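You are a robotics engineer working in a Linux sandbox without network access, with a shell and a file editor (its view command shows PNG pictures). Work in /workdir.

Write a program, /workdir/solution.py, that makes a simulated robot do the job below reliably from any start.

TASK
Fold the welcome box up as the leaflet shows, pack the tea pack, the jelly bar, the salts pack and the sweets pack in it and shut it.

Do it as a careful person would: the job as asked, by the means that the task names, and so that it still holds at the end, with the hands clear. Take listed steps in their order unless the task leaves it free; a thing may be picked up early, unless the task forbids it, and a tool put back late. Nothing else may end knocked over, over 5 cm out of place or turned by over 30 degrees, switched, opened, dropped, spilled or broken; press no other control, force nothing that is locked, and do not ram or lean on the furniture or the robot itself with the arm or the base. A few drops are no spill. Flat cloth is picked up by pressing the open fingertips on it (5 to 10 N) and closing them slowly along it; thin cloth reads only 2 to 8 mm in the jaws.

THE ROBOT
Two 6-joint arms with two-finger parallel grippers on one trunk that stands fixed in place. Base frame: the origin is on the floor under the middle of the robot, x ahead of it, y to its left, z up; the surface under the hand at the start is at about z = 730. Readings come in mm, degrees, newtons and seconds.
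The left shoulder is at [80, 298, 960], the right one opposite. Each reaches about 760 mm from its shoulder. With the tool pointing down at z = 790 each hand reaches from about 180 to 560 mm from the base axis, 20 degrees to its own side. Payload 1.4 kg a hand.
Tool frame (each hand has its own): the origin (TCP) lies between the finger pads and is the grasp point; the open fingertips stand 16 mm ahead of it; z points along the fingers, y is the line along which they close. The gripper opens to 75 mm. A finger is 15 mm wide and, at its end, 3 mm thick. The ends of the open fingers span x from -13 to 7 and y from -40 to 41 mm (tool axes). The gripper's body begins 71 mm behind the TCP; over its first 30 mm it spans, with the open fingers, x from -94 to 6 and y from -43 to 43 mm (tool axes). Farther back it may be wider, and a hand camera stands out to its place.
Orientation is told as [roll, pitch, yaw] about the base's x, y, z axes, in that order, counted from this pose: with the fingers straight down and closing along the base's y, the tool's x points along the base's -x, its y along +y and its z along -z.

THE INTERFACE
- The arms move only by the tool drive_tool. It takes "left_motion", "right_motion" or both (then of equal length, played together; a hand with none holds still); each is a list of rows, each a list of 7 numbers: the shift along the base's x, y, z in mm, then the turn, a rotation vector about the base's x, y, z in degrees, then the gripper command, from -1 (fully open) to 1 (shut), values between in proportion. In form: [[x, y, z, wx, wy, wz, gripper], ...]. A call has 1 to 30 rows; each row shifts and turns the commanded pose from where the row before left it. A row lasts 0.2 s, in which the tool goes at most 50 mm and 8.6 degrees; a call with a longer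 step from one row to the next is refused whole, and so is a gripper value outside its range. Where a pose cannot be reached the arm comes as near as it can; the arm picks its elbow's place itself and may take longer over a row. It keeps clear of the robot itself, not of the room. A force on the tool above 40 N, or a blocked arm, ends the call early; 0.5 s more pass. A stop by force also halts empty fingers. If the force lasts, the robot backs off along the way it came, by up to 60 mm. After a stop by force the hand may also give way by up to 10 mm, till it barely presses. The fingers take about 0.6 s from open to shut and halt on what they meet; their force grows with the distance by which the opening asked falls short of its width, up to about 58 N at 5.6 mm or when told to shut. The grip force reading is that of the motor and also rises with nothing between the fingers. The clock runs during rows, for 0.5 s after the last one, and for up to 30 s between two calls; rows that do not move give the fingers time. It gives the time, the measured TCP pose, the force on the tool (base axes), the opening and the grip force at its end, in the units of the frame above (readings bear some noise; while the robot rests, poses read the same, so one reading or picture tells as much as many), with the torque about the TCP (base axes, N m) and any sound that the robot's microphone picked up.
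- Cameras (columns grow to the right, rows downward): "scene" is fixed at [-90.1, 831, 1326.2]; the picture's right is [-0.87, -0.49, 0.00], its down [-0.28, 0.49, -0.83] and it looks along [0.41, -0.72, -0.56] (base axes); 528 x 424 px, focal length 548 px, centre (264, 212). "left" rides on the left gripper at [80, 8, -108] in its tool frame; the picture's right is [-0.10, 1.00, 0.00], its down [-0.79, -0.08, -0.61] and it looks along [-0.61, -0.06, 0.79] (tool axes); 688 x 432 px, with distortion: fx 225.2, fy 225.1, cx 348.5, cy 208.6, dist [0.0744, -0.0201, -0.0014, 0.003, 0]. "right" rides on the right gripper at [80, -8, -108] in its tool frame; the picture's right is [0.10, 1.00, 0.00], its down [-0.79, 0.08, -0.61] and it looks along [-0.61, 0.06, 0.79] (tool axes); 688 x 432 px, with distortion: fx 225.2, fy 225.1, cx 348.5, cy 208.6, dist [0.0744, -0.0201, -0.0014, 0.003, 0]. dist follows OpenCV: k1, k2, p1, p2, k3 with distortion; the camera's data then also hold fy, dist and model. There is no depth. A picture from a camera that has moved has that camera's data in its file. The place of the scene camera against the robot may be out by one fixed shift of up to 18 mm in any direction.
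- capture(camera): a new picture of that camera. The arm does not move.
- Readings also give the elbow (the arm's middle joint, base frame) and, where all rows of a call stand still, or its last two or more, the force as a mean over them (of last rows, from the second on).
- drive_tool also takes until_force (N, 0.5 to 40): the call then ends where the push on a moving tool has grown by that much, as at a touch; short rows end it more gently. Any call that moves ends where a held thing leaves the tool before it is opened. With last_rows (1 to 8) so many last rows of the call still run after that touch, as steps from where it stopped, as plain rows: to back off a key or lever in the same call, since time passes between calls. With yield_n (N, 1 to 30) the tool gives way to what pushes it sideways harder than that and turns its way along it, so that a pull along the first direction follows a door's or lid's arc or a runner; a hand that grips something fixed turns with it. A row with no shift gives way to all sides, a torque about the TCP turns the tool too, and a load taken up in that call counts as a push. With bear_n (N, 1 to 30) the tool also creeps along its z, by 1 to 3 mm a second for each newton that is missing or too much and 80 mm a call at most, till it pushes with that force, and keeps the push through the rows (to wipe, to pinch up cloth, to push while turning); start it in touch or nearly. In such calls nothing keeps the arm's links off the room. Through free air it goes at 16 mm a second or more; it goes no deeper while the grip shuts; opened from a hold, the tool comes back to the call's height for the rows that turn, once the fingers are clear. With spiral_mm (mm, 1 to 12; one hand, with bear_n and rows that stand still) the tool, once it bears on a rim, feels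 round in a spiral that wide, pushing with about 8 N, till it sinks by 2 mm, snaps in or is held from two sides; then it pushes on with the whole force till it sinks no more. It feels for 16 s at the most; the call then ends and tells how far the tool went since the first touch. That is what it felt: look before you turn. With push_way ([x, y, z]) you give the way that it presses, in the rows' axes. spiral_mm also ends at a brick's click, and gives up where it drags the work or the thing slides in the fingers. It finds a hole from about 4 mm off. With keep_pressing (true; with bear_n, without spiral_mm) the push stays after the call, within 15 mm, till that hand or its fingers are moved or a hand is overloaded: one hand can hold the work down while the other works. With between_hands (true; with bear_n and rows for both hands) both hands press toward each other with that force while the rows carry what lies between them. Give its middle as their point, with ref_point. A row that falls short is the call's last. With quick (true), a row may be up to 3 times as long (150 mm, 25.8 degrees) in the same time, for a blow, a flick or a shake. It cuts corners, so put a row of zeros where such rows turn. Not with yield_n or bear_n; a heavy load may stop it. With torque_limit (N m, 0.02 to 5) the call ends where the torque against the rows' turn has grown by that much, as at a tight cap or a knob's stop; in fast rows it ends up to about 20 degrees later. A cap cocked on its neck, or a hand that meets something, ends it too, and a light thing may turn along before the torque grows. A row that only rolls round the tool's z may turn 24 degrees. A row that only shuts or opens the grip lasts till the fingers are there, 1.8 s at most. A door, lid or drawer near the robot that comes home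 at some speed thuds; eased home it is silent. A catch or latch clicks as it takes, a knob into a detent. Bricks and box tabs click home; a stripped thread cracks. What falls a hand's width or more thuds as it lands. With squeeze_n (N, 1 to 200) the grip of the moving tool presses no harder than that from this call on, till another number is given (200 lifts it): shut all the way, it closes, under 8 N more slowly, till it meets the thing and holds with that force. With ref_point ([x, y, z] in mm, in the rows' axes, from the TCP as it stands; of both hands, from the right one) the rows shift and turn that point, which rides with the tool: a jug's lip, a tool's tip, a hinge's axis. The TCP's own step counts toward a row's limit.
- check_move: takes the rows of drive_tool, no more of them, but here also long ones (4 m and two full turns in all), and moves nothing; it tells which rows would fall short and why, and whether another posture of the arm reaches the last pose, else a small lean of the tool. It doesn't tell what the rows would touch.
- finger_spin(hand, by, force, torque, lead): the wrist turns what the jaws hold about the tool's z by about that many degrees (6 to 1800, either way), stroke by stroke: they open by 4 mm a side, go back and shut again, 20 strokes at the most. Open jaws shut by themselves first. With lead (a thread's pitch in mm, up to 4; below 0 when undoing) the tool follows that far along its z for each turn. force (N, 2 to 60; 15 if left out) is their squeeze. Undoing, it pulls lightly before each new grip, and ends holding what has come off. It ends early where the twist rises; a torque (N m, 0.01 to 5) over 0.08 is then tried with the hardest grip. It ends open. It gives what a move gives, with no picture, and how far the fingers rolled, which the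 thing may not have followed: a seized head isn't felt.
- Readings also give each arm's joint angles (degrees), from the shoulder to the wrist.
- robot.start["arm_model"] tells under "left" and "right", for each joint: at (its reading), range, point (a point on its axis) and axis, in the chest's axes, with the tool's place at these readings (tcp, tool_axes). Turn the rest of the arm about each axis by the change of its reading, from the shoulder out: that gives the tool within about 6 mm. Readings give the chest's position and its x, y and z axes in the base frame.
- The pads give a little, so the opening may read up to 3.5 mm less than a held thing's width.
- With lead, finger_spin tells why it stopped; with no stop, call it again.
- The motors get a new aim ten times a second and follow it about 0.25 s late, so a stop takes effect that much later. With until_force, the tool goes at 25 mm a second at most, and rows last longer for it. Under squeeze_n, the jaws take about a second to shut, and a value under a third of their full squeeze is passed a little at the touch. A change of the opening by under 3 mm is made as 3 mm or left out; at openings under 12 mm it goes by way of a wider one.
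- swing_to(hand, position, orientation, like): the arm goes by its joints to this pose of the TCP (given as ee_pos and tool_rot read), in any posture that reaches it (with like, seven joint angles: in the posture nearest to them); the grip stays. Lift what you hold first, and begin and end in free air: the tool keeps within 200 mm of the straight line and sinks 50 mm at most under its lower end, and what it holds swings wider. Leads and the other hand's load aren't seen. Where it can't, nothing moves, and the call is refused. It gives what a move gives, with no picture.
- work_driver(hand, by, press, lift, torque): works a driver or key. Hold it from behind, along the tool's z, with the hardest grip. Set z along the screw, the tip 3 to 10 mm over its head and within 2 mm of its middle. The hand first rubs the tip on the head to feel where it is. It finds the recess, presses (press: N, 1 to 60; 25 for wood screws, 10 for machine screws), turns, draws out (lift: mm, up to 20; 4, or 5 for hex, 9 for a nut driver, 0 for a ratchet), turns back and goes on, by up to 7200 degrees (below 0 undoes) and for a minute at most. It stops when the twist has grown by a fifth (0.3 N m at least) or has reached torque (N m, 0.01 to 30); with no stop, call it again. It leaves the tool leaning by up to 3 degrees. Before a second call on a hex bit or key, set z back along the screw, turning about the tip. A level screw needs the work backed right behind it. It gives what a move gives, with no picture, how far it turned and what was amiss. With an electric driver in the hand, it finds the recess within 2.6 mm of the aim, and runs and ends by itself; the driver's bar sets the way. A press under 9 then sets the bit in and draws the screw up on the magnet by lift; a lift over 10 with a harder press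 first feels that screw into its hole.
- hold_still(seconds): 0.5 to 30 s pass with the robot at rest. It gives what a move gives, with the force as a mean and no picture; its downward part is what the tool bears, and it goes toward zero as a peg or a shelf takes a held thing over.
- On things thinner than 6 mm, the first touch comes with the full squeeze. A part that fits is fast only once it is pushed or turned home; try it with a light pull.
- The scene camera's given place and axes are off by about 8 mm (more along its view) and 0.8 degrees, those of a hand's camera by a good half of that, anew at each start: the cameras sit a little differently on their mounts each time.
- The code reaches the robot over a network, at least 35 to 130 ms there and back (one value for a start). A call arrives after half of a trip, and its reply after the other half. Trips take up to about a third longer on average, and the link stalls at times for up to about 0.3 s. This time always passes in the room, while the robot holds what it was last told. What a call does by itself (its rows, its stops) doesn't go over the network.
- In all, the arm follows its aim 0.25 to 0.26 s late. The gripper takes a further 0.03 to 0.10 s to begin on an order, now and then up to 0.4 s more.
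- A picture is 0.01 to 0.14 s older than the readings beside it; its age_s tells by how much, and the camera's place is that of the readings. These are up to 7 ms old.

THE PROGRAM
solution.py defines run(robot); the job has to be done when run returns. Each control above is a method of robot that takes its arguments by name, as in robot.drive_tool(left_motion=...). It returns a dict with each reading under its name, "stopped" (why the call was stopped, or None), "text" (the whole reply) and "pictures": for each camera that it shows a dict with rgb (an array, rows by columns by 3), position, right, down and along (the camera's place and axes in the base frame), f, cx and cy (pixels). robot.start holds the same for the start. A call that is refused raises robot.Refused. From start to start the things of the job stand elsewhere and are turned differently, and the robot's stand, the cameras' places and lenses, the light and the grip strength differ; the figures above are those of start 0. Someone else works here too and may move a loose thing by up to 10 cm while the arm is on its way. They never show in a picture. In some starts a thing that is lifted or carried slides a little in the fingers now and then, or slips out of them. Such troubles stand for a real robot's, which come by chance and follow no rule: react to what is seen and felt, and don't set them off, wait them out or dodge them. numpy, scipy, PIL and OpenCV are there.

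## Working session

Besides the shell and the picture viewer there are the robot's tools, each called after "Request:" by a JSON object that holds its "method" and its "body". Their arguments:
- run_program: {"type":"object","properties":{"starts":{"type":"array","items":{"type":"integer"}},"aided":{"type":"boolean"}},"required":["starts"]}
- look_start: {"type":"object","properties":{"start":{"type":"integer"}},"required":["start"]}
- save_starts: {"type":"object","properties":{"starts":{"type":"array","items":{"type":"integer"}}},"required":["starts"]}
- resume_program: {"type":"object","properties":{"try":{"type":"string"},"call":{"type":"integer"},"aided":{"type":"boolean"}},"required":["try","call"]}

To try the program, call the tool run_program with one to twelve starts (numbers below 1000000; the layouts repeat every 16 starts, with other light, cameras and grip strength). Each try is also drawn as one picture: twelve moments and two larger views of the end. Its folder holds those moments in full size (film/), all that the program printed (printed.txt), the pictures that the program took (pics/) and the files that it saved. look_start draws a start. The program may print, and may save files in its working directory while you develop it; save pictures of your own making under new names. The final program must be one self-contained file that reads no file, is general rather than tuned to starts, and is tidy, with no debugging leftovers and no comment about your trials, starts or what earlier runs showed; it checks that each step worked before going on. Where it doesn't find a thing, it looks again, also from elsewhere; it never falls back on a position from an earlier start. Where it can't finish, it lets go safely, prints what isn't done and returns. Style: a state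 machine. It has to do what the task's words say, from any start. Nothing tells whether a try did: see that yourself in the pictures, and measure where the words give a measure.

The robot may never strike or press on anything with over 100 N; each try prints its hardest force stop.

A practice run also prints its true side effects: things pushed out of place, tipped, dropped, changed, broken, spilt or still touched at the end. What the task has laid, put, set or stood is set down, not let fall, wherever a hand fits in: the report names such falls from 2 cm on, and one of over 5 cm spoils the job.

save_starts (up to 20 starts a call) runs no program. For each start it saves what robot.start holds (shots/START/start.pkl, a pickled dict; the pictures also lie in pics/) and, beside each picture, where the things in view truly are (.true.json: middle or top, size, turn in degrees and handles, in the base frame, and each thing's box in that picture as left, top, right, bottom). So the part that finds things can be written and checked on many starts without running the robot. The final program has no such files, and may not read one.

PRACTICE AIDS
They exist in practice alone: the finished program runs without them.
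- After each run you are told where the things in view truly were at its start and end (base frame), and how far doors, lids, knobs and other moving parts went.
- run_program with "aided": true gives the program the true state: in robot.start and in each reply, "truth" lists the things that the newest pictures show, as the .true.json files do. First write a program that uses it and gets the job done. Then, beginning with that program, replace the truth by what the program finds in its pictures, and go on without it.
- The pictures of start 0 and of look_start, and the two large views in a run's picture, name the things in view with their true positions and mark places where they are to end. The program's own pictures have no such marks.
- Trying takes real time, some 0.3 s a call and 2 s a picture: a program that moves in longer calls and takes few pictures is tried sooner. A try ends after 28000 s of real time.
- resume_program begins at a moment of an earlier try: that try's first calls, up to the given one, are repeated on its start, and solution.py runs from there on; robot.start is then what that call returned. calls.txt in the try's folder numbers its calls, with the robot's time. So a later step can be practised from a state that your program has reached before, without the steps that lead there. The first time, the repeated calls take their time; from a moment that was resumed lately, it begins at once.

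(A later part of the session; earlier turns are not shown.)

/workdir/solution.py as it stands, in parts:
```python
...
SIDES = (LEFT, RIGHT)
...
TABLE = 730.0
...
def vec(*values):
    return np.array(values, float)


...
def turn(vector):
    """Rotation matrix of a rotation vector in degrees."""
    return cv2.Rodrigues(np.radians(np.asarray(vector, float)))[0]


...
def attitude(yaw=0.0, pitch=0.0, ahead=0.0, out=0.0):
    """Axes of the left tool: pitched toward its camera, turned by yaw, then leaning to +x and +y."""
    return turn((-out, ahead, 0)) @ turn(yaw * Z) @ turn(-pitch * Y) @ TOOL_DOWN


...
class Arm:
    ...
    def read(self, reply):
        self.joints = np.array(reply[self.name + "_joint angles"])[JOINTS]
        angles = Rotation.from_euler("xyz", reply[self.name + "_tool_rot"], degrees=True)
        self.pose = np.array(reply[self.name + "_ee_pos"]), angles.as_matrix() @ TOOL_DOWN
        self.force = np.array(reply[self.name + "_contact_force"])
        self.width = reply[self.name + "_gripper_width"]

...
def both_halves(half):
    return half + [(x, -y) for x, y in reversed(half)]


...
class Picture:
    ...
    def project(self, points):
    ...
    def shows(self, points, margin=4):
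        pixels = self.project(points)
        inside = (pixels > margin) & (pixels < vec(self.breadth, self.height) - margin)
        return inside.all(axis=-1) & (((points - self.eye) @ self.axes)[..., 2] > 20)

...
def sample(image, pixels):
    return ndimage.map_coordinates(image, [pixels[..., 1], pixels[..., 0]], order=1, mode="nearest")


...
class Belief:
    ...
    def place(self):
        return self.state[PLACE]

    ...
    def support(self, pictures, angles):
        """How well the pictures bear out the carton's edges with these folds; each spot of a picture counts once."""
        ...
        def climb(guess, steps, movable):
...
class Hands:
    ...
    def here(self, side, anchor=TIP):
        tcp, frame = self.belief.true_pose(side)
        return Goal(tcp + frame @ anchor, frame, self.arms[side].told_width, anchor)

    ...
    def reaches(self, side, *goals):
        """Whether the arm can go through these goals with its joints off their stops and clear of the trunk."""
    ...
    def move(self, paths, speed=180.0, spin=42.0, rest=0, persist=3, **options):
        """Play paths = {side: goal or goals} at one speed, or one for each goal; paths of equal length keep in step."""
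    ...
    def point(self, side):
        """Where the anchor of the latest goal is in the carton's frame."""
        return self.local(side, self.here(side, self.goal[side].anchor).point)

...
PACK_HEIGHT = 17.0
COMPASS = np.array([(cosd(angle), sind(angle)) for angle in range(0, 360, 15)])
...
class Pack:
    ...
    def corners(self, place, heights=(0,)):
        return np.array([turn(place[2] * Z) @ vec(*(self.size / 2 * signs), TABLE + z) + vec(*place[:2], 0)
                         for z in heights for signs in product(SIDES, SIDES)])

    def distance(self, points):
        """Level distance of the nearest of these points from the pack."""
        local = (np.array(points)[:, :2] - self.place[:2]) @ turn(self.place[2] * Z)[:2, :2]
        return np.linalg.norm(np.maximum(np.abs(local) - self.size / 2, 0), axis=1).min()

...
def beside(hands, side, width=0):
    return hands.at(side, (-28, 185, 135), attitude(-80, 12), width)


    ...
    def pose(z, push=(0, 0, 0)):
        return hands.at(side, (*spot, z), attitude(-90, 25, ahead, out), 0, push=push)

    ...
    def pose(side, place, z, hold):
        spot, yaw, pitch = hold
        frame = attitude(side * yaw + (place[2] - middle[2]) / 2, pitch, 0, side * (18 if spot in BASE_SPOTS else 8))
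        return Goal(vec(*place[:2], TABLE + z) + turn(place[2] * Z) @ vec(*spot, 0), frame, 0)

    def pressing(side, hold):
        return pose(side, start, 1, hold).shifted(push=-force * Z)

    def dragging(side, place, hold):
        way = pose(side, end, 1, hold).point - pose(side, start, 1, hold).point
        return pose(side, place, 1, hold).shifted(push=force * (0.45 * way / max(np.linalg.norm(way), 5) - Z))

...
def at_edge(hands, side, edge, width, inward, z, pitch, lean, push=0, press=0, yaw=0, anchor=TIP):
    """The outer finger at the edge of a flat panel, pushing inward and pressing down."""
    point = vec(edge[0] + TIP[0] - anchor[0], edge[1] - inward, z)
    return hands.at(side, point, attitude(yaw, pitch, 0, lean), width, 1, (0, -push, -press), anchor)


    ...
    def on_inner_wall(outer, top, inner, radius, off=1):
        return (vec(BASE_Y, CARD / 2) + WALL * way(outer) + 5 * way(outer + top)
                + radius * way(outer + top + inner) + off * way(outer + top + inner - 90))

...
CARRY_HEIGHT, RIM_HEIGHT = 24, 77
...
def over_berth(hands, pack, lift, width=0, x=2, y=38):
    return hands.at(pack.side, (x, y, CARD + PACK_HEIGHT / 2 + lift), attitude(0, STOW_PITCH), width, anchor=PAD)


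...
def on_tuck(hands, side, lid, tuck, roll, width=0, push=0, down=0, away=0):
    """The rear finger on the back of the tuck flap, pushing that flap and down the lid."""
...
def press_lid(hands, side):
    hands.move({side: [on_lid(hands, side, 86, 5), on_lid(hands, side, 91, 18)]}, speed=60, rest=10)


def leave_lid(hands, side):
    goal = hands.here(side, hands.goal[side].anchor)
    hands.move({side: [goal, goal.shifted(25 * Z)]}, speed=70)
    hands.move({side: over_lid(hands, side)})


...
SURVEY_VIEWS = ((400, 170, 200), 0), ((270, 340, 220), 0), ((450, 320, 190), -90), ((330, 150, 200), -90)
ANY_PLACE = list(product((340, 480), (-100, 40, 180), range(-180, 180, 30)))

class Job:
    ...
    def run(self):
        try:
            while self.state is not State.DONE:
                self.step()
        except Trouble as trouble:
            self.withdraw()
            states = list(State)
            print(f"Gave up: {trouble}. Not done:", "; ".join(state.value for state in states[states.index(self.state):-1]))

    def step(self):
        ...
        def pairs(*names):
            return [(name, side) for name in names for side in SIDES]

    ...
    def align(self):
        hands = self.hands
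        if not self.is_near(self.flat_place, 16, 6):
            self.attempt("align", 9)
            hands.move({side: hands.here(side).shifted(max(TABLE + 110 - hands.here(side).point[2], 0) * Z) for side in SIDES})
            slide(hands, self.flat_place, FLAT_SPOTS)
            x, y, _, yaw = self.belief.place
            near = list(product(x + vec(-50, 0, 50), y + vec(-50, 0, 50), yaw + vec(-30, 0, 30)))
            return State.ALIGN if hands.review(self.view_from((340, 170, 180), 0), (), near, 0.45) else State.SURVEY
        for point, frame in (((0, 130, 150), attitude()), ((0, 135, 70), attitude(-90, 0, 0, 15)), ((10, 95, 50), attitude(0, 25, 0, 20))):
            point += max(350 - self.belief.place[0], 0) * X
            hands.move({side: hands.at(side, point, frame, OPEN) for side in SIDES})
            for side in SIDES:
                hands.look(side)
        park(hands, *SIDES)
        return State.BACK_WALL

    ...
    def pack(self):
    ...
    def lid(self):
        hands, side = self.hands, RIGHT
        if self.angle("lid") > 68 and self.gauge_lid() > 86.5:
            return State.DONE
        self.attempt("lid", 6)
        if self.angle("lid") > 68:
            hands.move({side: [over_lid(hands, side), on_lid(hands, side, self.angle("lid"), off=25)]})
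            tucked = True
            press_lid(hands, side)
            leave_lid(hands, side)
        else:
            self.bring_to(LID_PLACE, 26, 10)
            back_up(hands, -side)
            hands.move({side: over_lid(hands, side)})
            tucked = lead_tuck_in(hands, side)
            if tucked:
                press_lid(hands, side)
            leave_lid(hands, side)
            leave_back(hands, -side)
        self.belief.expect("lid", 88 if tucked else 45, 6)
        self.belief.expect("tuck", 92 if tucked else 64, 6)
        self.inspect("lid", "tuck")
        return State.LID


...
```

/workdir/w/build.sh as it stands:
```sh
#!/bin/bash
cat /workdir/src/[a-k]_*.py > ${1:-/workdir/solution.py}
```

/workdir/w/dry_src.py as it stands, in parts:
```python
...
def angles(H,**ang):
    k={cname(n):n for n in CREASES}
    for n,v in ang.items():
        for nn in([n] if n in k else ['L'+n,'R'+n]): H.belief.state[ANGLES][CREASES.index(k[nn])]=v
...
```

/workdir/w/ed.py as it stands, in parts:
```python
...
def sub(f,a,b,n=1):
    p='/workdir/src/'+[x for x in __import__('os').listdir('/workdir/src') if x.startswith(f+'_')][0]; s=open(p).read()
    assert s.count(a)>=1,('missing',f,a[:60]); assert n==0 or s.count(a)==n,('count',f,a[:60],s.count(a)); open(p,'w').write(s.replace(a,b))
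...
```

```bash
cd /workdir && cp -r src src_103 && awk 'length>120 {print FILENAME":"FNR": "length": "$0}' src/*.py
```

```text
src/b_carton.py:23: 121:         "tuck": ("lid", (222.6, 0), X, both_halves([(222.6, 80.3), (255, 80.3), (265, 77.6), (272.6, 70), (275.3, 60)])),
src/c_vision.py:84: 128:         points = self.eye + 400 * np.c_[(grid.reshape(-1, 2) - self.CENTRE) / self.FOCUS, np.ones(grid.size // 2)] @ self.axes.T
src/c_vision.py:327: 121:         guesses = [climb(np.r_[x, y, expected[2], yaw, expected[4:]], (32, 16), (0, 1, 3)) for x, y, yaw in places or []]
src/c_vision.py:345: 121:             swings = [np.r_[angles[:index], angle, angles[index + 1:]] for angle in (angles[index], *range(-42, 115, 3))]
src/c_vision.py:346: 124:             scores = [self.support(pictures, swing) - min(0.2 * abs(swing[index] - expected[index]), 5) for swing in swings]
src/c_vision.py:361: 124:             card = np.hstack([sample(picture.card, picture.project(points[picture.shows(points)])) for picture in pictures])
src/e_things.py:60: 131:                 fit = least_squares(lambda place: (picture.project(self.corners(place, heights)) @ COMPASS.T).max(axis=0) - extent,
src/e_things.py:94: 130:     return np.unique(np.round(points[(points[:, 0] > 450) & (points[:, 0] < 850) & (np.abs(points[:, 1]) < 520)] / 8) * 8, axis=0)
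src/f_hold.py:77: 125:                 if hands.reaches(side, *down, pressing(side, hold), dragging(side, middle, hold), dragging(side, end, hold)):
src/f_hold.py:96: 126:     hands.move({side: ends[side] if hands.reaches(side, ends[side]) else paths[side][-1] for side in SIDES}, speed=80, rest=1)
src/g_walls.py:64: 121:     hands.move({side: [at_edge(hands, side, edge, 60, inward, floor + z, *more) for inward, z, *more in keys]}, speed=70)
src/h_sides.py:159: 128:         hands.move({side: [pose((195, 21), 48, 0, pitch=15, x=0), pose(on_inner_wall(36, 0, 0, 19, 14), 58, 0, pitch=20, x=0)]},
src/i_packing.py:38: 122:             if room and abs(yaw) < 125 and hands.reaches(pack.side, *(grip.pose(pack.place, z) for z in (70, 47, 24, 0))):
src/i_packing.py:104: 130:     spots = [spot for spot in spots if cdist([spot], blocked).min() > 70 and all(other.distance([spot]) > 62 for other in others)]
src/i_packing.py:125: 123:     hands.move({side: [over_berth(hands, pack, RIM_HEIGHT, x=-10, y=170), over_berth(hands, pack, RIM_HEIGHT, x=-4, y=y)]})
src/j_lid.py:57: 122:     hands.move({side: [pose(side, wing) for wing in np.linspace(top, 90, 4)] + [pose(side, 90, 0, 70)] for side in SIDES},
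src/j_lid.py:110: 133:     hands.move({side: [on_tuck(hands, side, 0, tuck, 50, 40) for tuck in (95, 65)] + [on_tuck(hands, side, 0, 60, 45, 50, away=45)]},
src/k_job.py:41: 124:             print(f"Gave up: {trouble}. Not done:", "; ".join(state.value for state in states[states.index(self.state):-1]))
src/k_job.py:128: 121:                         hands.move({side: goal.shifted((TABLE + PACK_HEIGHT / 2 - goal.point[2]) * Z)}, speed=60, rest=1)
src/k_job.py:133: 128:                     hands.move({side: [goal, goal.shifted(max(TABLE + 130 - goal.point[2], 10) * Z + side * 20 * Y)]}, speed=90)
src/k_job.py:160: 124:             return ["back", "front", *(crease for crease in pairs("outer", "top", "inner") if crease[1] not in self.locked)]
src/k_job.py:194: 138:         shares = [(share, share * (abs(twist) <= 30)) for share in np.linspace(0, 1, 6)] + [(1, share) for share in np.linspace(0, 1, 12)]
src/k_job.py:195: 137:         points = [(outline @ turn((start[2] + turned * twist) * Z).T)[:, :2] + start[:2] + shifted * shift for shifted, turned in shares]
src/k_job.py:213: 127:             hands.move({side: hands.here(side).shifted(max(TABLE + 110 - hands.here(side).point[2], 0) * Z) for side in SIDES})
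src/k_job.py:218: 139:         for point, frame in (((0, 130, 150), attitude()), ((0, 135, 70), attitude(-90, 0, 0, 15)), ((10, 95, 50), attitude(0, 25, 0, 20))):
```

```bash
cd /workdir && cat src/d_motion.py src/f_hold.py
```

```text
# ----------------------------------------------------------------------------- moving

MIRROR = np.diag([1.0, -1.0, 1.0])
ROW_TIME, CALL_ROWS = 0.2, 30
TOUCH_SPEED = 40
TRUNK_ROOM = 10     # kept spare toward the trunk; it grows whenever a pose proves out of reach


class Goal:
    """Where a point of the tool (its anchor) truly is to be, and the force that it is to press with there."""

    def __init__(self, point, frame, width, anchor=TIP, push=(0, 0, 0)):
        self.point, self.frame, self.width = np.array(point, float), frame, width
        self.anchor, self.push = np.array(anchor, float), np.array(push, float)

    @property
    def tcp(self):
        return self.point - self.frame @ self.anchor

    def shifted(self, by=(0, 0, 0), width=None, push=(0, 0, 0)):
        return Goal(self.point + by, self.frame, self.width if width is None else width, self.anchor, push)


class Hands:
    """Moves the arms to goals and keeps the belief up to date."""

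    def __init__(self, robot):
        self.robot = robot
        self.arms = {side: Arm(side, robot.start) for side in SIDES}
        self.belief = Belief(self.arms)
        self.balance, self.clicks, self.room = {}, 0, TRUNK_ROOM
        self.goal = {side: self.here(side) for side in SIDES}

    def here(self, side, anchor=TIP):
        tcp, frame = self.belief.true_pose(side)
        return Goal(tcp + frame @ anchor, frame, self.arms[side].told_width, anchor)

    def at(self, side, point, frame, width, finger=0, push=(0, 0, 0), anchor=TIP):
        """A goal in the carton's frame (z from the table), given for the left hand and mirrored for the right."""
        place, flip = self.belief.place, np.eye(3) if side == LEFT else MIRROR
        axes = turn(place[3] * Z) @ flip
        return Goal(place[:3] + axes @ point - CARD / 2 * Z, axes @ frame @ flip, width,
                    flip @ (anchor + finger * width / 2 * Y), axes @ push)

    def local(self, side, point):
        """The inverse of at, for a point."""
        place = self.belief.place
        return (point - place[:3] + CARD / 2 * Z) @ turn(place[3] * Z) * vec(1, side, 1)

    def plan(self, side, goals, margin=0):
        """The poses that the arm has to be told for these goals, and the worst miss among them."""
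        arm, poses, worst = self.arms[side], [], 0.0
        joints = arm.joints
        for goal in goals:
            true, miss = arm.solve(goal.tcp, goal.frame, joints)
            joints = true - self.belief.joint_error(side, true - self.belief.joint_error(side, true))
            _, _, axes, pivots = arm.chain(true)
            told = joints + np.cross(axes, goal.point - pivots) @ goal.push / STIFFNESS
            worst = max(worst, miss + 3 * np.abs(told - np.clip(told, *(arm.limits + (margin, -margin)).T)).max())
            poses.append((*arm.chain(told)[:2], goal.width))
        return poses, worst

    def reaches(self, side, *goals):
        """Whether the arm can go through these goals with its joints off their stops and clear of the trunk."""
        poses, miss = self.plan(side, goals, margin=3)
        cameras = [goal.tcp + goal.frame @ CAMERA for goal in goals]
        if miss > 1 or any(x < 200 and z < TABLE + 135 for x, _, z in cameras):
            return False
        rows = np.array([[*(b[0] - a[0]), *turn_vector(b[1] @ a[1].T), -1]
                         for a, b in pairwise([self.arms[side].told] + poses)])
        rows[0, 0] -= self.room
        return "every row is in reach" in self.robot.check_move(**{NAME[side] + "_motion": rows.tolist()})["text"]

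    def move(self, paths, speed=180.0, spin=42.0, rest=0, persist=3, **options):
        """Play paths = {side: goal or goals} at one speed, or one for each goal; paths of equal length keep in step."""
        paths = {side: path if isinstance(path, list) else [path] for side, path in paths.items()}
        legs = {}
        for side, path in paths.items():
            poses, arm = self.plan(side, path)[0], self.arms[side]
            legs[side] = [(b[0] - a[0], turn_vector(b[1] @ a[1].T), a[2], b[2])
                          for a, b in zip([(*arm.told, arm.told_width)] + poses, poses)]
        counts = {side: [int(np.ceil(max(np.linalg.norm(leg[0]) / pace, np.linalg.norm(leg[1]) / spin,
                                         abs(leg[3] - leg[2]) / 125, 0.01) / ROW_TIME))
                         for leg, pace in zip(legs[side], np.broadcast_to(speed, len(legs[side])))] for side in paths}
        if len({len(path) for path in paths.values()}) == 1:
            counts = dict.fromkeys(paths, np.max(list(counts.values()), axis=0))
        rows = {side: [[*(shift / count), *(rotation / count), 1 - 2 * np.clip(width / OPEN, 0, 1)]
                       for (shift, rotation, first, last), count in zip(legs[side], counts[side])
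                       for width in np.linspace(first, last, count + 1)[1:]] for side in paths}
        length = max(map(len, rows.values())) + rest
        for side in paths:
            rows[side] += [[0.0] * 6 + rows[side][-1][6:]] * (length - len(rows[side]))
            self.goal[side] = paths[side][-1]
        for first in range(0, length, CALL_ROWS):
            if self.drive({side: rows[side][first:first + CALL_ROWS] for side in paths}, options):
                continue
            if not (self.let_slip and persist):
                raise Interrupted(self.stop or "a pose was out of reach")
            row = first + int(re.search(r"row (\d+)", self.let_slip).group(1))
            self.press_again([side for side in SIDES if side not in paths])
            left = {side: path[min(np.searchsorted(np.cumsum(counts[side]), row), len(path) - 1):]
                    for side, path in paths.items()}
            return self.move(left, np.min(speed), spin, rest, persist - 1, **options)

    def press_again(self, sides):
        """A stop takes the push off a hand that holds the carton down."""
        for side in sides:
            goal = self.goal[side]
            if np.linalg.norm(goal.push) > 1:
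                self.move({side: goal}, speed=100)

    def drive(self, rows, options):
        """One call of drive_tool; False if it was stopped or fell short."""
        motions = {NAME[side] + "_motion": np.array(rows[side], float).tolist() for side in rows}
        reply = self.note(self.robot.drive_tool(**motions, **options))
        self.stop = reply["stopped"]
        self.let_slip = reply["stopped"] if "left the tool" in (reply["stopped"] or "") else None
        short = "hand out of reach" in reply["text"]
        for side, arm in self.arms.items():
            for row in rows.get(side, []):
                arm.told = arm.told[0] + row[:3], turn(row[3:6]) @ arm.told[1]
                arm.told_width = (1 - row[6]) * OPEN / 2
            if self.stop:
                arm.told, arm.told_known = arm.pose, False
        self.room += 8 * short
        if short or self.stop and not self.let_slip:
            for side in rows:
                self.regain(side)
        return not (short or self.stop)

    def note(self, reply):
        for arm in self.arms.values():
            arm.read(reply)
        self.reply = reply
        self.clicks += str(reply.get("heard", "")).count("click")
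        return reply

    def wait(self, seconds):
        self.note(self.robot.hold_still(seconds=seconds))

    def regain(self, side):
        """Come free of whatever has stopped the hand."""
        arm = self.arms[side]
        if arm.width > 0.5 and not self.laden(side):
            arm.told_width = min(OPEN, arm.width + 45)
        rows = [[*(-step * arm.pose[1][:, 2]), 0, 0, 0, 1 - 2 * arm.told_width / OPEN] for step in (0, 0, 0, 10, 10)]
        self.note(self.robot.drive_tool(**{arm.name + "_motion": np.array(rows).tolist()}))
        self.renew(side)

    def renew(self, side):
        """After a stop the commanded pose is unknown: in free air, give the arm its pose anew."""
        arm = self.arms[side]
        arm.told = arm.pose
        try:
            self.note(self.robot.swing_to(hand=arm.name, position=self.reply[arm.name + "_ee_pos"],
                                          orientation=self.reply[arm.name + "_tool_rot"],
                                          like=self.reply[arm.name + "_joint angles"]))
            arm.told_known = True
        except self.robot.Refused:
            pass
        self.goal[side] = self.here(side)

    def laden(self, side):
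        """Whether the fingers are shut on something as thick as a pack."""
        return self.arms[side].told_width < 1 and self.arms[side].width > 24

    def miss(self, side):
        """Where the anchor of the latest goal truly is, from that goal."""
        return self.here(side, self.goal[side].anchor).point - self.goal[side].point

    def settle(self, side, tolerance=1.5):
        """Make up for what friction in the joints has left of the way."""
        goal, extra = self.goal[side], np.zeros(3)
        for _ in range(2):
            miss = self.miss(side)
            if np.linalg.norm(miss) < tolerance:
                break
            extra -= miss
            self.move({side: goal.shifted(extra)})
            self.goal[side] = goal

    def press_on(self, side, direction, tolerance=1.5):
        """Carry on until the anchor has got to its goal along this direction (carton's frame)."""
        goal, way, extra = self.goal[side], self.at(side, Z, TOOL_DOWN, 0, push=direction).push, 0
        for _ in range(2):
            short = -self.miss(side) @ way
            if short < tolerance:
                break
            extra += short
            self.move({side: goal.shifted(extra * way, push=goal.push)}, speed=60)
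            self.goal[side] = goal

    def track(self, side, goals, speed=60, limit=20):
        """Go through goals one by one, making up at each for what the one before was missed by."""
        extra = np.zeros(3)
        for goal in goals:
            self.move({side: goal.shifted(extra, push=goal.push)}, speed=speed)
            self.goal[side] = goal
            extra = np.clip(extra - 0.7 * self.miss(side), -limit, limit)

    def point(self, side):
        """Where the anchor of the latest goal is in the carton's frame."""
        return self.local(side, self.here(side, self.goal[side].anchor).point)

    def picture(self, side):
        data = self.robot.capture(camera=NAME[side])["pictures"][NAME[side]]
        picture = Picture(data, side, self.balance.get(side))
        self.belief.aim(picture)
        return picture

    def look(self, side):
        """Take a picture and learn from it where the hand and the carton are; Interrupted if it isn't there."""
        picture, belief = self.picture(side), self.belief
        belief.loosen(1, 0.4)
        before = belief.state.copy(), belief.cov.copy()
        agree, total = belief.fit(picture)
        if total > 60 and agree < 0.25 * total and belief.outline_match(picture) < 0.5:
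            belief.state, belief.cov = before
            if not belief.review([picture]):
                raise Interrupted("the carton isn't where it was")
        self.learn(picture)
        return picture

    def review(self, pictures, creases=(), places=None, needed=0.3):
        if not self.belief.review(pictures, creases, places, needed):
            return False
        for picture in pictures:
            self.learn(picture)
        return True

    def learn(self, picture):
        """The fingertips tell how the camera sits on the hand, the carton's base tells its colour cast."""
        side, belief = picture.side, self.belief
        if self.arms[side].width > 40:
            belief.fit_fingertips(picture)
            belief.aim(picture)
        floor = np.array(list(product(range(-45, 46, 10), range(-75, 76, 10), [0])))
        floor = floor @ turn(belief.place[3] * Z).T + belief.place[:3]
        pixels = picture.project(floor[picture.shows(floor) & ~belief.behind_hands(picture, floor)])
        if side not in self.balance and len(pixels) > 30:
            gains = BROWN / np.median([sample(picture.raw[..., k], pixels) for k in range(3)], axis=1)
            self.balance[side] = gains / gains[1]


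# ----------------------------------------------------------------------------- holding and dragging the carton

HOME = vec(364, 0, 0)
BASE_SPOTS = both_halves([(-10, 46)])
SIDE_SPOTS = both_halves([(-10, 185), (10, 180), (-10, 170)])
FLAT_SPOTS = SIDE_SPOTS + both_halves([(0, 120), (-85, 105), (-88, 45), (0, 70), (85, 110), (170, 60), (245, 40)])


def parked(hands, side, width=60):
    return hands.at(side, (-35, 240, 130), attitude(0, 5), width)


def beside(hands, side, width=0):
    return hands.at(side, (-28, 185, 135), attitude(-80, 12), width)


def park(hands, *sides):
    hands.move({side: parked(hands, side) for side in sides})
    for side in sides:
        if not hands.arms[side].told_known:
            hands.renew(side)


def hold_down(hands, side, spot=(-15, 28), force=15, ahead=0, out=8, drift=0):
    """Press on the base with the shut fingers."""
    def pose(z, push=(0, 0, 0)):
        return hands.at(side, (*spot, z), attitude(-90, 25, ahead, out), 0, push=push)

    hands.move({side: [beside(hands, side), pose(110)]})
    hands.look(side)
    hands.move({side: pose(20)}, speed=130)
    hands.move({side: pose(-8)}, speed=TOUCH_SPEED)
    hands.move({side: pose(CARD, (0, drift, -force))}, speed=130)


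def let_go(hands, side):
    goal = hands.goal[side]
    hands.move({side: [goal.shifted(), goal.shifted(105 * Z)]}, speed=120)
    hands.move({side: [beside(hands, side, 40), parked(hands, side)]})


def carry(hands, target, steps):
    """Move the believed carton step by step to target = (x, y, yaw), yielding the share of the way."""
    start = hands.belief.place[[0, 1, 3]]
    for share in np.arange(1, steps + 1) / steps:
        hands.belief.place[[0, 1, 3]] = start + (target - start) * share
        yield share


def slide(hands, target, spots, force=8):
    """Press on two of these spots of the carton, as far apart as can be, and slide it toward target = (x, y, yaw)."""
    belief, start = hands.belief, hands.belief.place[[0, 1, 3]]
    twist = wrap(target[2] - start[2])
    twist = 0 if abs(twist) > 40 and np.linalg.norm(target[:2] - start[:2]) > 45 else np.clip(twist, -50, 50)
    end = vec(*target[:2], start[2] + twist)
    middle = (start + end) / 2

    def pose(side, place, z, hold):
        spot, yaw, pitch = hold
        frame = attitude(side * yaw + (place[2] - middle[2]) / 2, pitch, 0, side * (18 if spot in BASE_SPOTS else 8))
        return Goal(vec(*place[:2], TABLE + z) + turn(place[2] * Z) @ vec(*spot, 0), frame, 0)

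    def pressing(side, hold):
        return pose(side, start, 1, hold).shifted(push=-force * Z)

    def dragging(side, place, hold):
        way = pose(side, end, 1, hold).point - pose(side, start, 1, hold).point
        return pose(side, place, 1, hold).shifted(push=force * (0.45 * way / max(np.linalg.norm(way), 5) - Z))

    def choose(side):
        outward = {spot: side * (turn(middle[2] * Z) @ vec(*spot, 0))[1] for spot in spots}
        for spot in sorted((spot for spot in spots if outward[spot] > 25), key=outward.get, reverse=True):
            for hold in ((spot, *way) for way in ((0, 22), (0, 8), (-15, 38), (-80, 20))):
                down = [pose(side, start, z, hold) for z in (110, 65, 25, -12)]
                if hands.reaches(side, *down, pressing(side, hold), dragging(side, middle, hold), dragging(side, end, hold)):
                    return hold
        raise Trouble("the carton is out of reach")

    holds = {side: choose(side) for side in SIDES}
    hands.move({side: pose(side, start, 110, holds[side]) for side in SIDES})
    for side in SIDES:
        hands.look(side)
    start = belief.place[[0, 1, 3]]
    hands.move({side: pose(side, start, 22, holds[side]) for side in SIDES})
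    hands.move({side: [pose(side, start, -12, holds[side]), pressing(side, holds[side])] for side in SIDES},
               speed=(TOUCH_SPEED, 80))
    first_miss, paths = {side: hands.miss(side) for side in SIDES}, {side: [] for side in SIDES}
    for _ in carry(hands, end, 3):
        for side in SIDES:
            paths[side].append(dragging(side, belief.place[[0, 1, 3]], holds[side]))
    hands.move(paths, speed=80, rest=1)
    lag = {side: (first_miss[side] - hands.miss(side)) * (1, 1, 0) for side in SIDES}
    ends = {side: paths[side][-1].shifted(1.5 * lag[side], push=paths[side][-1].push) for side in SIDES}
    hands.move({side: ends[side] if hands.reaches(side, ends[side]) else paths[side][-1] for side in SIDES}, speed=80, rest=1)
    hands.move({side: [hands.here(side).shifted(), hands.here(side).shifted(110 * Z)] for side in SIDES}, speed=140)
    hands.room = TRUNK_ROOM


def shove(hands, target):
    """Take the carton between both hands, by its locked side walls, and slide it to target = (x, y, yaw)."""
    def pose(side, off=0, z=28, push=0):
        return hands.at(side, (-8, BASE_Y + 1 + off, z), attitude(-90, 45), 0, 0, -push * Y, HEEL)

    hands.move({side: pose(side, 70, 70) for side in SIDES})
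    for side in SIDES:
        hands.look(side)
    hands.move({side: [pose(side, 20), pose(side), pose(side, push=3)] for side in SIDES}, speed=80)
    steps = [{side: pose(side, push=3) for side in SIDES} for _ in carry(hands, target, 3)]
    hands.move({side: [step[side] for step in steps] for side in SIDES}, speed=70, spin=20, rest=1)
    hands.move({side: [pose(side), pose(side, 70, 50)] for side in SIDES}, speed=100)
```

```bash
cd /workdir && cat w/ed.py; for spec in b_carton.py:21:24 c_vision.py:82:86 c_vision.py:325:328 c_vision.py:343:348 c_vision.py:359:363 e_things.py:58:62 e_things.py:92:94 g_walls.py:62:65 h_sides.py:157:161 i_packing.py:36:40 i_packing.py:102:106 i_packing.py:123:126; do IFS=: read f a b <<< "$spec"; echo "--- $f"; sed -n ${a},${b}p src/$f; done; cat src/j_lid.py
```

```text
import re
def sub(f,a,b,n=1):
    p='/workdir/src/'+[x for x in __import__('os').listdir('/workdir/src') if x.startswith(f+'_')][0]; s=open(p).read()
    assert s.count(a)>=1,('missing',f,a[:60]); assert n==0 or s.count(a)==n,('count',f,a[:60],s.count(a)); open(p,'w').write(s.replace(a,b))
def func(f,name,new):
    """replace a def (top level or method) by new text"""
    p='/workdir/src/'+[x for x in __import__('os').listdir('/workdir/src') if x.startswith(f+'_')][0]; L=open(p).read().split('\n')
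    i=[k for k,l in enumerate(L) if re.match(r'\s{0,4}def '+name+r'\(',l)]; assert len(i)==1,(name,i); i=i[0]; ind=len(L[i])-len(L[i].lstrip()); j=i+1
    while j<len(L) and (not L[j].strip() or len(L[j])-len(L[j].lstrip())>ind): j+=1
    if new:
        while not L[j-1].strip(): j-=1
    open(p,'w').write('\n'.join(L[:i]+(new.strip('\n').split('\n') if new else [])+L[j:]))
--- b_carton.py
        "back": ("base", (56, 0), X, both_halves([(56, 90.5), (113, 90.5)])),
        "lid": ("back", (113, 0), X, both_halves([(113, 85), (222.6, 85)])),
        "tuck": ("lid", (222.6, 0), X, both_halves([(222.6, 80.3), (255, 80.3), (265, 77.6), (272.6, 70), (275.3, 60)])),
    }
--- c_vision.py
        self.eye, self.axes = picture.eye, picture.axes
        grid = np.stack(np.meshgrid(*(np.arange(2 * half) for half in self.CENTRE)), axis=-1)
        points = self.eye + 400 * np.c_[(grid.reshape(-1, 2) - self.CENTRE) / self.FOCUS, np.ones(grid.size // 2)] @ self.axes.T
        pixels = picture.project(points)
        votes = (2 * sample(picture.card, pixels) - 1) * picture.shows(points) * ~belief.behind_hands(picture, points)
--- c_vision.py
            return climb(guess, (8, 4, 2), [0, 1, 3] + indices)

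        guesses = [climb(np.r_[x, y, expected[2], yaw, expected[4:]], (32, 16), (0, 1, 3)) for x, y, yaw in places or []]
        guess = max(map(refine, [expected] + sorted(guesses, key=score)[-2:]), key=score)
--- c_vision.py
        for index in map(CREASES.index, creases):
            angles = self.state[ANGLES]
            swings = [np.r_[angles[:index], angle, angles[index + 1:]] for angle in (angles[index], *range(-42, 115, 3))]
            scores = [self.support(pictures, swing) - min(0.2 * abs(swing[index] - expected[index]), 5) for swing in swings]
            if max(scores) > scores[0] + 1:
                self.state[ANGLES] = swings[np.argmax(scores)]
--- c_vision.py
        for x in range(120, 330, 6):
            points = np.array([(x, y, TABLE) for y in range(-600, 601, 20)])
            card = np.hstack([sample(picture.card, picture.project(points[picture.shows(points)])) for picture in pictures])
            if len(card) > 20 and card.mean() > 0.6:
                self.table_edge = max(self.table_edge, x + 20)
--- e_things.py
            extent, scale = (pixels @ COMPASS.T).max(axis=0) + 0.5, np.linalg.norm(picture.slopes(middle)[:, :2], -2)
            for yaw in (0, 60, 120):
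                fit = least_squares(lambda place: (picture.project(self.corners(place, heights)) @ COMPASS.T).max(axis=0) - extent,
                                    vec(*middle[:2], yaw), diff_step=1e-4, max_nfev=12)
                doubt = (np.sqrt(np.mean(fit.fun ** 2)) + 0.5) / scale
--- e_things.py
    pixels = np.argwhere(large[::2, ::2])[:, ::-1] * 2
    points = picture.on_level(np.vstack([pixels, (0, 0)]), TABLE)[:-1, :2]
    return np.unique(np.round(points[(points[:, 0] > 450) & (points[:, 0] < 850) & (np.abs(points[:, 1]) < 520)] / 8) * 8, axis=0)
--- g_walls.py
    floor = min(pry_up(hands, side, edge, 60, 5), 0)
    keys = (3, 1, 15, 30, 3, 0.5), (15, 3, 5 + first_slant / 3, 57, 2), (27, 4, first_slant, 57, 1)
    hands.move({side: [at_edge(hands, side, edge, 60, inward, floor + z, *more) for inward, z, *more in keys]}, speed=70)

--- h_sides.py
    else:
        hands.move({side: [pose((228, 100), 46, 30, pitch=15, x=0), pose((220, 22), 46, 0, pitch=15, x=0)]})
        hands.move({side: [pose((195, 21), 48, 0, pitch=15, x=0), pose(on_inner_wall(36, 0, 0, 19, 14), 58, 0, pitch=20, x=0)]},
                   speed=100)
        hands.move({side: [key(51, 0, 0, 15, 52, 0.3, width=0), key(68, 2, 2, 15, 40, 0.7, width=0),
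--- i_packing.py
            grip = Grip(pack, lengthwise, yaw - pack.place[2], pitch)
            room = all(other.distance(grip.fingertips(pack.place)) > 7 for other in others)
            if room and abs(yaw) < 125 and hands.reaches(pack.side, *(grip.pose(pack.place, z) for z in (70, 47, 24, 0))):
                return grip
    return None
--- i_packing.py
    spots = sorted(product(range(360, 481, 20), side * np.arange(330, 491, 20)),
                   key=lambda spot: np.linalg.norm(spot - pack.place[:2]) + abs(spot[1]))
    spots = [spot for spot in spots if cdist([spot], blocked).min() > 70 and all(other.distance([spot]) > 62 for other in others)]
    place = vec(*spots[0], -grip.twist) if spots else pack.place
    hands.move({side: [grip.pose((pack.place + place) / 2, CARRY_HEIGHT), grip.pose(place, CARRY_HEIGHT)]})
--- i_packing.py
    hands.look(side)
    grip.check(hands)
    hands.move({side: [over_berth(hands, pack, RIM_HEIGHT, x=-10, y=170), over_berth(hands, pack, RIM_HEIGHT, x=-4, y=y)]})
    hands.move({side: [over_berth(hands, pack, lift, y=y) for lift in (50, floor + 12)]}, speed=100)


# ----------------------------------------------------------------------------- wings, tuck and lid

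LID_LENGTH = 109.6
LID_PLACE = vec(364, 0, -2)


def lid_axes(hands, lid):
    """Middle of the lid's crease, and the directions up the lid and away from its inner face."""
    back = hands.belief.angle("back")
    return (vec(BASE_X, 0, CARD / 2) + WALL * wall_axes(BACK, back)[0], *wall_axes(BACK, back + lid))


def roll_wings(hands, top=120, rest=65):
    """Pinch both wings and bend them in by turns, each hand holding the carton for the other."""
    crease, up, inward = lid_axes(hands, hands.belief.angle("lid"))
    first = {side: hands.belief.angle(("wing", side)) for side in SIDES}

    def pose(side, wing, width=0, back=0, press=0):
        along = Y * cosd(wing) + inward * sind(wing)
        z, x = -(up + along) * np.sqrt(0.5), (along - up) * np.sqrt(0.5)
        point = crease + 85 * Y + 78 * up + 30 * along - back * z
        return hands.at(side, point, np.array([x, np.cross(z, x), z]).T, width, 0, -press * Z, MID)

    hands.move({side: pose(side, first[side], 50, 65) for side in SIDES})
    for side in SIDES:
        hands.look(side)
    hands.move({side: pose(side, first[side], 50) for side in SIDES}, speed=80)
    hands.move({side: [pose(side, first[side], width) for width in (25, 0)] for side in SIDES}, rest=1, squeeze_n=30)
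    keys = [(first[LEFT], first[RIGHT]), (50, 50), (top, 50), (rest, rest), (rest - 10, top), (rest, rest)]
    for start, end in pairwise(keys):
        hands.move({side: [pose(side, wing, press=1) for wing in np.linspace(start[index], end[index], 5)[1:]]
                    for index, side in enumerate(SIDES)}, rest=3)
    hands.move({side: [pose(side, rest, 24), pose(side, rest, 24, 60)] for side in SIDES}, squeeze_n=200)
    for side in SIDES:
        hands.belief.expect(("wing", side), 62, 7)


def flatten_wings(hands, top):
    """From both sides at once, press the wings nearly flat against the lid, so that they spring back to square."""
    crease, up, inward = lid_axes(hands, hands.belief.angle("lid"))
    first, root = np.mean([hands.belief.angle(("wing", side)) for side in SIDES]), crease + 85 * Y + 56 * up

    def pose(side, wing, push=0, out=0):
        point = root + 36 * (Y * cosd(wing) + inward * sind(wing)) + 1.5 * (Y * sind(wing) - inward * cosd(wing))
        width = root[0] - point[0] + np.interp(wing, (90, 130), (14, 1))
        return hands.at(side, point + out * Y, attitude(-90, 60), max(width, 0), -1, -push * sind(wing) * Y)

    hands.move({side: pose(side, first, 0, 70) for side in SIDES}, speed=140)
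    for side in SIDES:
        hands.look(side)
    hands.move({side: pose(side, first, 0, 15) for side in SIDES}, speed=120)
    hands.move({side: [pose(side, wing, np.interp(wing, (first, 110), (1, 4))) for wing in np.linspace(first, top, 9)]
                for side in SIDES}, speed=60)
    hands.wait(2)
    hands.move({side: [pose(side, wing) for wing in np.linspace(top, 90, 4)] + [pose(side, 90, 0, 70)] for side in SIDES},
               speed=90)
    for side in SIDES:
        hands.belief.expect(("wing", side), 94, 7)


def on_tuck(hands, side, lid, tuck, roll, width=0, push=0, down=0, away=0):
    """The rear finger on the back of the tuck flap, pushing that flap and down the lid."""
    crease, up, _ = lid_axes(hands, lid)
    along, face = lid_axes(hands, lid + tuck)[1:]
    frame = attitude(-90, 30, -roll)
    point = crease + LID_LENGTH * up + 32 * along + 4 * Y - away * frame[:, 2] - CARD / 2 * face
    return hands.at(side, point, frame, width, int(width < 45), push * face - down * up)


def astride(hands, side, lid, tuck, down=0, pull=0, radius=32, spare=0, above=0):
    """The fingers astride the tuck flap's crease: the front one on the flap, the rear one on the back of the lid."""
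    crease, up, inward = lid_axes(hands, lid)
    along, face = lid_axes(hands, lid + tuck)[1:]
    ahead = np.clip(33 - lid, -22, 6)
    to_flap, to_lid = 180 - lid - tuck - ahead, lid + ahead
    width = radius * (sind(to_flap) + cosd(to_flap) * sind(to_lid) / cosd(to_lid)) + CARD + spare
    point = crease + LID_LENGTH * up + radius * along - CARD / 2 * face + above * Z
    frame = attitude(-90, np.interp(lid, (0, 30), (31, 25)), ahead)
    return hands.at(side, point, frame, min(width, OPEN), -1, pull * inward - down * up)


def on_lid(hands, side, lid, push=0, off=0, ahead=0, width=68):
    """The rear finger on the back of the lid."""
    crease, up, inward = lid_axes(hands, lid)
    return hands.at(side, crease + 68 * up - (1 + off) * inward, attitude(-90, 25, ahead), width, 1, push * inward)


def over_lid(hands, side):
    return hands.at(side, (-10, 150, 235), attitude(-90, 35), 50)


def fold_tuck(hands, side):
    """Pinch the upright tuck flap and bend it past square; it has to stay springy to hold the lid shut."""
    def pose(tuck, width=0, **more):
        return on_tuck(hands, side, lid, tuck, tuck, width, **more)

    lid, first = hands.belief.angle("lid"), hands.belief.angle("tuck")
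    hands.move({side: over_lid(hands, side)})
    hands.move({side: pose(first, 50, away=50)})
    hands.look(side)
    hands.move({side: pose(first, 50)}, speed=80)
    hands.move({side: pose(first)}, rest=2, squeeze_n=45)
    if hands.arms[side].width < 0.5:
        raise Interrupted("the tuck flap isn't in the fingers")
    hands.move({side: [pose(tuck, down=7) for tuck in np.linspace(first, 68, 7)]}, speed=80, spin=35)
    keys = (0, 78, 64, 8, 0, 6), (0, 90, 60, 13, 0, 5), (2, 104, 58, 20, 3.8), (4, 116, 55, 40, 4.3)
    hands.move({side: [on_tuck(hands, side, *key) for key in keys]}, speed=60, spin=25, rest=5, squeeze_n=200)
    hands.move({side: [on_tuck(hands, side, 0, tuck, 50, 40) for tuck in (95, 65)] + [on_tuck(hands, side, 0, 60, 45, 50, away=45)]},
               speed=100)
    hands.belief.expect("tuck", 64, 5)


def lead_tuck_in(hands, side, bent=114, low=74):
    """Hold the tuck flap and the lid as one and lead the flap in behind the front wall; False if it doesn't go in."""
    def pose(lid, tuck, *forces, **more):
        return astride(hands, side, lid, tuck, *forces, **more)

    first = max(hands.belief.angle("lid"), 0)
    hands.move({side: pose(first, 90, spare=18, above=55)})
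    hands.look(side)
    if first < 25:
        hands.move({side: pose(first, 90, spare=13, above=24)}, speed=100)
        wedge = [pose(first, 100, 1.4, spare=9), pose(first, bent, 2.7, spare=1)]
    else:
        hands.move({side: pose(first, 70, spare=16, above=20)}, speed=100)
        wedge = [pose(first - tuck / 15, tuck, (tuck - 70) / 16, spare=(bent + 2 - tuck) / 3)
                 for tuck in np.linspace(75, bent, 4)]
    hands.move({side: wedge}, speed=50, rest=1)
    lids = [*np.linspace(first, low, 9)[1:], low]
    hands.track(side, [pose(lid, bent + np.interp(lid, (15, 45, 65, low), (0, 10, 10, 2)),
                            np.interp(lid, (10, 45), (2.3, 1.8)), 0.3 + lid / 80) for lid in lids])
    hands.move({side: [on_lid(hands, side, low, 2.4, 0, -8, 50), on_lid(hands, side, 81, 3)]}, speed=50)
    return hands.miss(side)[2] < 8


def behind_carton(hands, side, off, z, y=18, press=0):
    return hands.at(side, (BASE_X + off + OPEN, y, z), attitude(-90, 45, 8), OPEN, 1, (-0.2 * press, 0, -press))


def back_up(hands, side):
    """Stand the open fingers on the table right behind the carton, so that this can't slide away."""
    hands.move({side: [behind_carton(hands, side, 22, 110, 170), behind_carton(hands, side, 26, 60)]})
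    hands.look(side)
    hands.move({side: [behind_carton(hands, side, *key) for key in ((20, 20), (10, 5), (10, -8), (10, 0, 18, 8))]},
               speed=(100, 60, TOUCH_SPEED, 100))
    hands.belief.loosen(4, 2)


def leave_back(hands, side):
    hands.move({side: [behind_carton(hands, side, *key) for key in ((14, 3), (26, 60), (22, 110, 170))]}, speed=120)


def press_lid(hands, side):
    hands.move({side: [on_lid(hands, side, 86, 5), on_lid(hands, side, 91, 18)]}, speed=60, rest=10)


def leave_lid(hands, side):
    goal = hands.here(side, hands.goal[side].anchor)
    hands.move({side: [goal, goal.shifted(25 * Z)]}, speed=70)
    hands.move({side: over_lid(hands, side)})
```

```bash
cd /workdir && cat > /tmp/tidy.py <<'EOF'
import sys; sys.path.insert(0,'w')
from ed import *
sub('b','''        "tuck": ("lid", (222.6, 0), X, both_halves([(222.6, 80.3), (255, 80.3), (265, 77.6), (272.6, 70), (275.3, 60)])),''',
'''        "tuck": ("lid", (222.6, 0), X,
                 both_halves([(222.6, 80.3), (255, 80.3), (265, 77.6), (272.6, 70), (275.3, 60)])),''')
sub('c','''        points = self.eye + 400 * np.c_[(grid.reshape(-1, 2) - self.CENTRE) / self.FOCUS, np.ones(grid.size // 2)] @ self.axes.T
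''','''        rays = np.c_[(grid.reshape(-1, 2) - self.CENTRE) / self.FOCUS, np.ones(grid.size // 2)]
        points = self.eye + 400 * rays @ self.axes.T
''')
sub('c','''        guesses = [climb(np.r_[x, y, expected[2], yaw, expected[4:]], (32, 16), (0, 1, 3)) for x, y, yaw in places or []]
''','''        guesses = [climb(np.r_[x, y, expected[2], yaw, expected[4:]], (32, 16), (0, 1, 3))
                   for x, y, yaw in places or []]
''')
sub('c','''            swings = [np.r_[angles[:index], angle, angles[index + 1:]] for angle in (angles[index], *range(-42, 115, 3))]
            scores = [self.support(pictures, swing) - min(0.2 * abs(swing[index] - expected[index]), 5) for swing in swings]
''','''            swings = [np.r_[angles[:index], angle, angles[index + 1:]]
                      for angle in (angles[index], *range(-42, 115, 3))]
            scores = [self.support(pictures, swing) - min(0.2 * abs(swing[index] - expected[index]), 5)
                      for swing in swings]
''')
sub('c','''            card = np.hstack([sample(picture.card, picture.project(points[picture.shows(points)])) for picture in pictures])
''','''            card = np.hstack([sample(picture.card, picture.project(points[picture.shows(points)]))
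                              for picture in pictures])
''')
sub('e','''            for yaw in (0, 60, 120):
                fit = least_squares(lambda place: (picture.project(self.corners(place, heights)) @ COMPASS.T).max(axis=0) - extent,
                                    vec(*middle[:2], yaw), diff_step=1e-4, max_nfev=12)
''','''
            def misfit(place):
                return (picture.project(self.corners(place, heights)) @ COMPASS.T).max(axis=0) - extent

            for yaw in (0, 60, 120):
                fit = least_squares(misfit, vec(*middle[:2], yaw), diff_step=1e-4, max_nfev=12)
''')
sub('e','''    return np.unique(np.round(points[(points[:, 0] > 450) & (points[:, 0] < 850) & (np.abs(points[:, 1]) < 520)] / 8) * 8, axis=0)
''','''    points = points[(points[:, 0] > 450) & (points[:, 0] < 850) & (np.abs(points[:, 1]) < 520)]
    return np.unique(np.round(points / 8) * 8, axis=0)
''')
sub('f','''                if hands.reaches(side, *down, pressing(side, hold), dragging(side, middle, hold), dragging(side, end, hold)):
''','''                along = [dragging(side, place, hold) for place in (middle, end)]
                if hands.reaches(side, *down, pressing(side, hold), *along):
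''')
sub('f','''    hands.move({side: ends[side] if hands.reaches(side, ends[side]) else paths[side][-1] for side in SIDES}, speed=80, rest=1)
''','''    hands.move({side: ends[side] if hands.reaches(side, ends[side]) else paths[side][-1] for side in SIDES},
               speed=80, rest=1)
''')
sub('f','''    hands.move({side: pose(side, 70, 70) for side in SIDES})
''','''    hands.move({side: [beside(hands, side), pose(side, 70, 70)] for side in SIDES})
''')
sub('g','''    hands.move({side: [at_edge(hands, side, edge, 60, inward, floor + z, *more) for inward, z, *more in keys]}, speed=70)
''','''    hands.move({side: [at_edge(hands, side, edge, 60, inward, floor + z, *more) for inward, z, *more in keys]},
               speed=70)
''')
sub('h','''        hands.move({side: [pose((195, 21), 48, 0, pitch=15, x=0), pose(on_inner_wall(36, 0, 0, 19, 14), 58, 0, pitch=20, x=0)]},
                   speed=100)
''','''        hands.move({side: [pose((195, 21), 48, 0, pitch=15, x=0),
                           pose(on_inner_wall(36, 0, 0, 19, 14), 58, 0, pitch=20, x=0)]}, speed=100)
''')
sub('i','''            if room and abs(yaw) < 125 and hands.reaches(pack.side, *(grip.pose(pack.place, z) for z in (70, 47, 24, 0))):
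''','''            down = [grip.pose(pack.place, z) for z in (70, 47, 24, 0)]
            if room and abs(yaw) < 125 and hands.reaches(pack.side, *down):
''')
sub('i','''    spots = [spot for spot in spots if cdist([spot], blocked).min() > 70 and all(other.distance([spot]) > 62 for other in others)]
''','''    spots = [spot for spot in spots
             if cdist([spot], blocked).min() > 70 and all(other.distance([spot]) > 62 for other in others)]
''')
sub('i','''    hands.move({side: [over_berth(hands, pack, RIM_HEIGHT, x=-10, y=170), over_berth(hands, pack, RIM_HEIGHT, x=-4, y=y)]})
''','''    hands.move({side: [over_berth(hands, pack, RIM_HEIGHT, x=-10, y=170),
                       over_berth(hands, pack, RIM_HEIGHT, x=-4, y=y)]})
''')
sub('j','''    hands.move({side: [pose(side, wing) for wing in np.linspace(top, 90, 4)] + [pose(side, 90, 0, 70)] for side in SIDES},
               speed=90)
''','''    hands.move({side: [pose(side, wing) for wing in np.linspace(top, 90, 4)] + [pose(side, 90, 0, 70)]
                for side in SIDES}, speed=90)
''')
sub('j','''    hands.move({side: [on_tuck(hands, side, 0, tuck, 50, 40) for tuck in (95, 65)] + [on_tuck(hands, side, 0, 60, 45, 50, away=45)]},
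               speed=100)
''','''    easing = [on_tuck(hands, side, 0, tuck, 50, 40) for tuck in (95, 65)]
    hands.move({side: easing + [on_tuck(hands, side, 0, 60, 45, 50, away=45)]}, speed=100)
''')
sub('k','''            states = list(State)
            print(f"Gave up: {trouble}. Not done:", "; ".join(state.value for state in states[states.index(self.state):-1]))
''','''            left = list(State)[list(State).index(self.state):-1]
            print(f"Gave up: {trouble}. Not done:", "; ".join(state.value for state in left))
''')
sub('k','''                        hands.move({side: goal.shifted((TABLE + PACK_HEIGHT / 2 - goal.point[2]) * Z)}, speed=60, rest=1)
''','''                        goal = goal.shifted((TABLE + PACK_HEIGHT / 2 - goal.point[2]) * Z)
                        hands.move({side: goal}, speed=60, rest=1)
''')
sub('k','''                    hands.move({side: [goal, goal.shifted(max(TABLE + 130 - goal.point[2], 10) * Z + side * 20 * Y)]}, speed=90)
''','''                    clear = goal.shifted(max(TABLE + 130 - goal.point[2], 10) * Z + side * 20 * Y)
                    hands.move({side: [goal, clear]}, speed=90)
''')
sub('k','''            return ["back", "front", *(crease for crease in pairs("outer", "top", "inner") if crease[1] not in self.locked)]
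''','''            walls = [(name, side) for name, side in pairs("outer", "top", "inner") if side not in self.locked]
            return ["back", "front", *walls]
''')
sub('k','''        shares = [(share, share * (abs(twist) <= 30)) for share in np.linspace(0, 1, 6)] + [(1, share) for share in np.linspace(0, 1, 12)]
        points = [(outline @ turn((start[2] + turned * twist) * Z).T)[:, :2] + start[:2] + shifted * shift for shifted, turned in shares]
''','''        shares = [(share, share * (abs(twist) <= 30)) for share in np.linspace(0, 1, 6)]
        shares += [(1, share) for share in np.linspace(0, 1, 12)]
        points = [(outline @ turn((start[2] + turned * twist) * Z).T)[:, :2] + start[:2] + shifted * shift
                  for shifted, turned in shares]
''')
sub('k','''            hands.move({side: hands.here(side).shifted(max(TABLE + 110 - hands.here(side).point[2], 0) * Z) for side in SIDES})
''','''            hands.move({side: hands.here(side).shifted(max(TABLE + 110 - hands.here(side).point[2], 0) * Z)
                        for side in SIDES})
''')
sub('k','''        for point, frame in (((0, 130, 150), attitude()), ((0, 135, 70), attitude(-90, 0, 0, 15)), ((10, 95, 50), attitude(0, 25, 0, 20))):
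''','''        for point, frame in CLOSE_VIEWS:
''')
sub('k','''ANY_PLACE = ''','''CLOSE_VIEWS = (((0, 130, 150), attitude()), ((0, 135, 70), attitude(-90, 0, 0, 15)),
               ((10, 95, 50), attitude(0, 25, 0, 20)))
ANY_PLACE = ''')
sub('k','''            point += max(350 - self.belief.place[0], 0) * X
''','''            point = point + max(350 - self.belief.place[0], 0) * X
''')
sub('k','''            tucked = True
            press_lid(hands, side)
            leave_lid(hands, side)
        else:''','''            press_lid(hands, side)
            leave_lid(hands, side)
            tucked = True
        else:''')
EOF
python /tmp/tidy.py && bash w/build.sh && python -m py_compile solution.py && awk 'length>120' solution.py | wc -l && python - <<'EOF'
import ast,builtins
src=open('/workdir/solution.py').read(); t=ast.parse(src)
# unused top-level names / undefined names (rough)
defs=set(); 
for n in t.body:
    if isinstance(n,(ast.FunctionDef,ast.ClassDef)): defs.add(n.name)
    elif isinstance(n,ast.Assign):
        for x in n.targets:
            for y in ast.walk(x):
                if isinstance(y,ast.Name): defs.add(y.id)
    elif isinstance(n,(ast.Import,ast.ImportFrom)):
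        for a in n.names: defs.add((a.asname or a.name).split('.')[0])
loads={n.id for n in ast.walk(t) if isinstance(n,ast.Name) and isinstance(n.ctx,ast.Load)}
stores={n.id for n in ast.walk(t) if isinstance(n,ast.Name) and isinstance(n.ctx,ast.Store)}|{a.arg for n in ast.walk(t) if isinstance(n,ast.arguments) for a in n.args+n.kwonlyargs+([n.vararg] if n.vararg else [])+([n.kwarg] if n.kwarg else [])}|{n.name for n in ast.walk(t) if isinstance(n,(ast.FunctionDef,ast.ExceptHandler))}
print('unused',defs-loads); print('undefined',loads-defs-stores-set(dir(builtins)))
attrs={n.attr for n in ast.walk(t) if isinstance(n,ast.Attribute)}
print('unused methods',[f.name for c in t.body if isinstance(c,ast.ClassDef) for f in c.body if isinstance(f,ast.FunctionDef) and f.name not in attrs and not f.name.startswith('__')])
EOF
head -30 solution.py
```

```text
0
unused {'run'}
undefined set()
unused methods ['spread', 'survey', 'clear', 'align', 'back_wall', 'front_wall', 'ears', 'side_walls', 'lock', 'pack', 'wings', 'lid']
import re
from collections import Counter
from enum import Enum
from itertools import pairwise, product

import cv2
import numpy as np
from scipy import ndimage
from scipy.optimize import least_squares
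from scipy.spatial.distance import cdist
from scipy.spatial.transform import Rotation

LEFT, RIGHT = 1, -1
SIDES = (LEFT, RIGHT)
FRONT, BACK = -1, 1
NAME = {LEFT: "left", RIGHT: "right"}
X, Y, Z = np.eye(3)
TABLE = 730.0
TOOL_DOWN = np.diag([-1.0, 1.0, -1.0])


class Trouble(Exception):
    """The job can't be finished."""


class Interrupted(Exception):
    """A step went wrong and has to be begun anew."""


# ----------------------------------------------------------------------------- geometry
```

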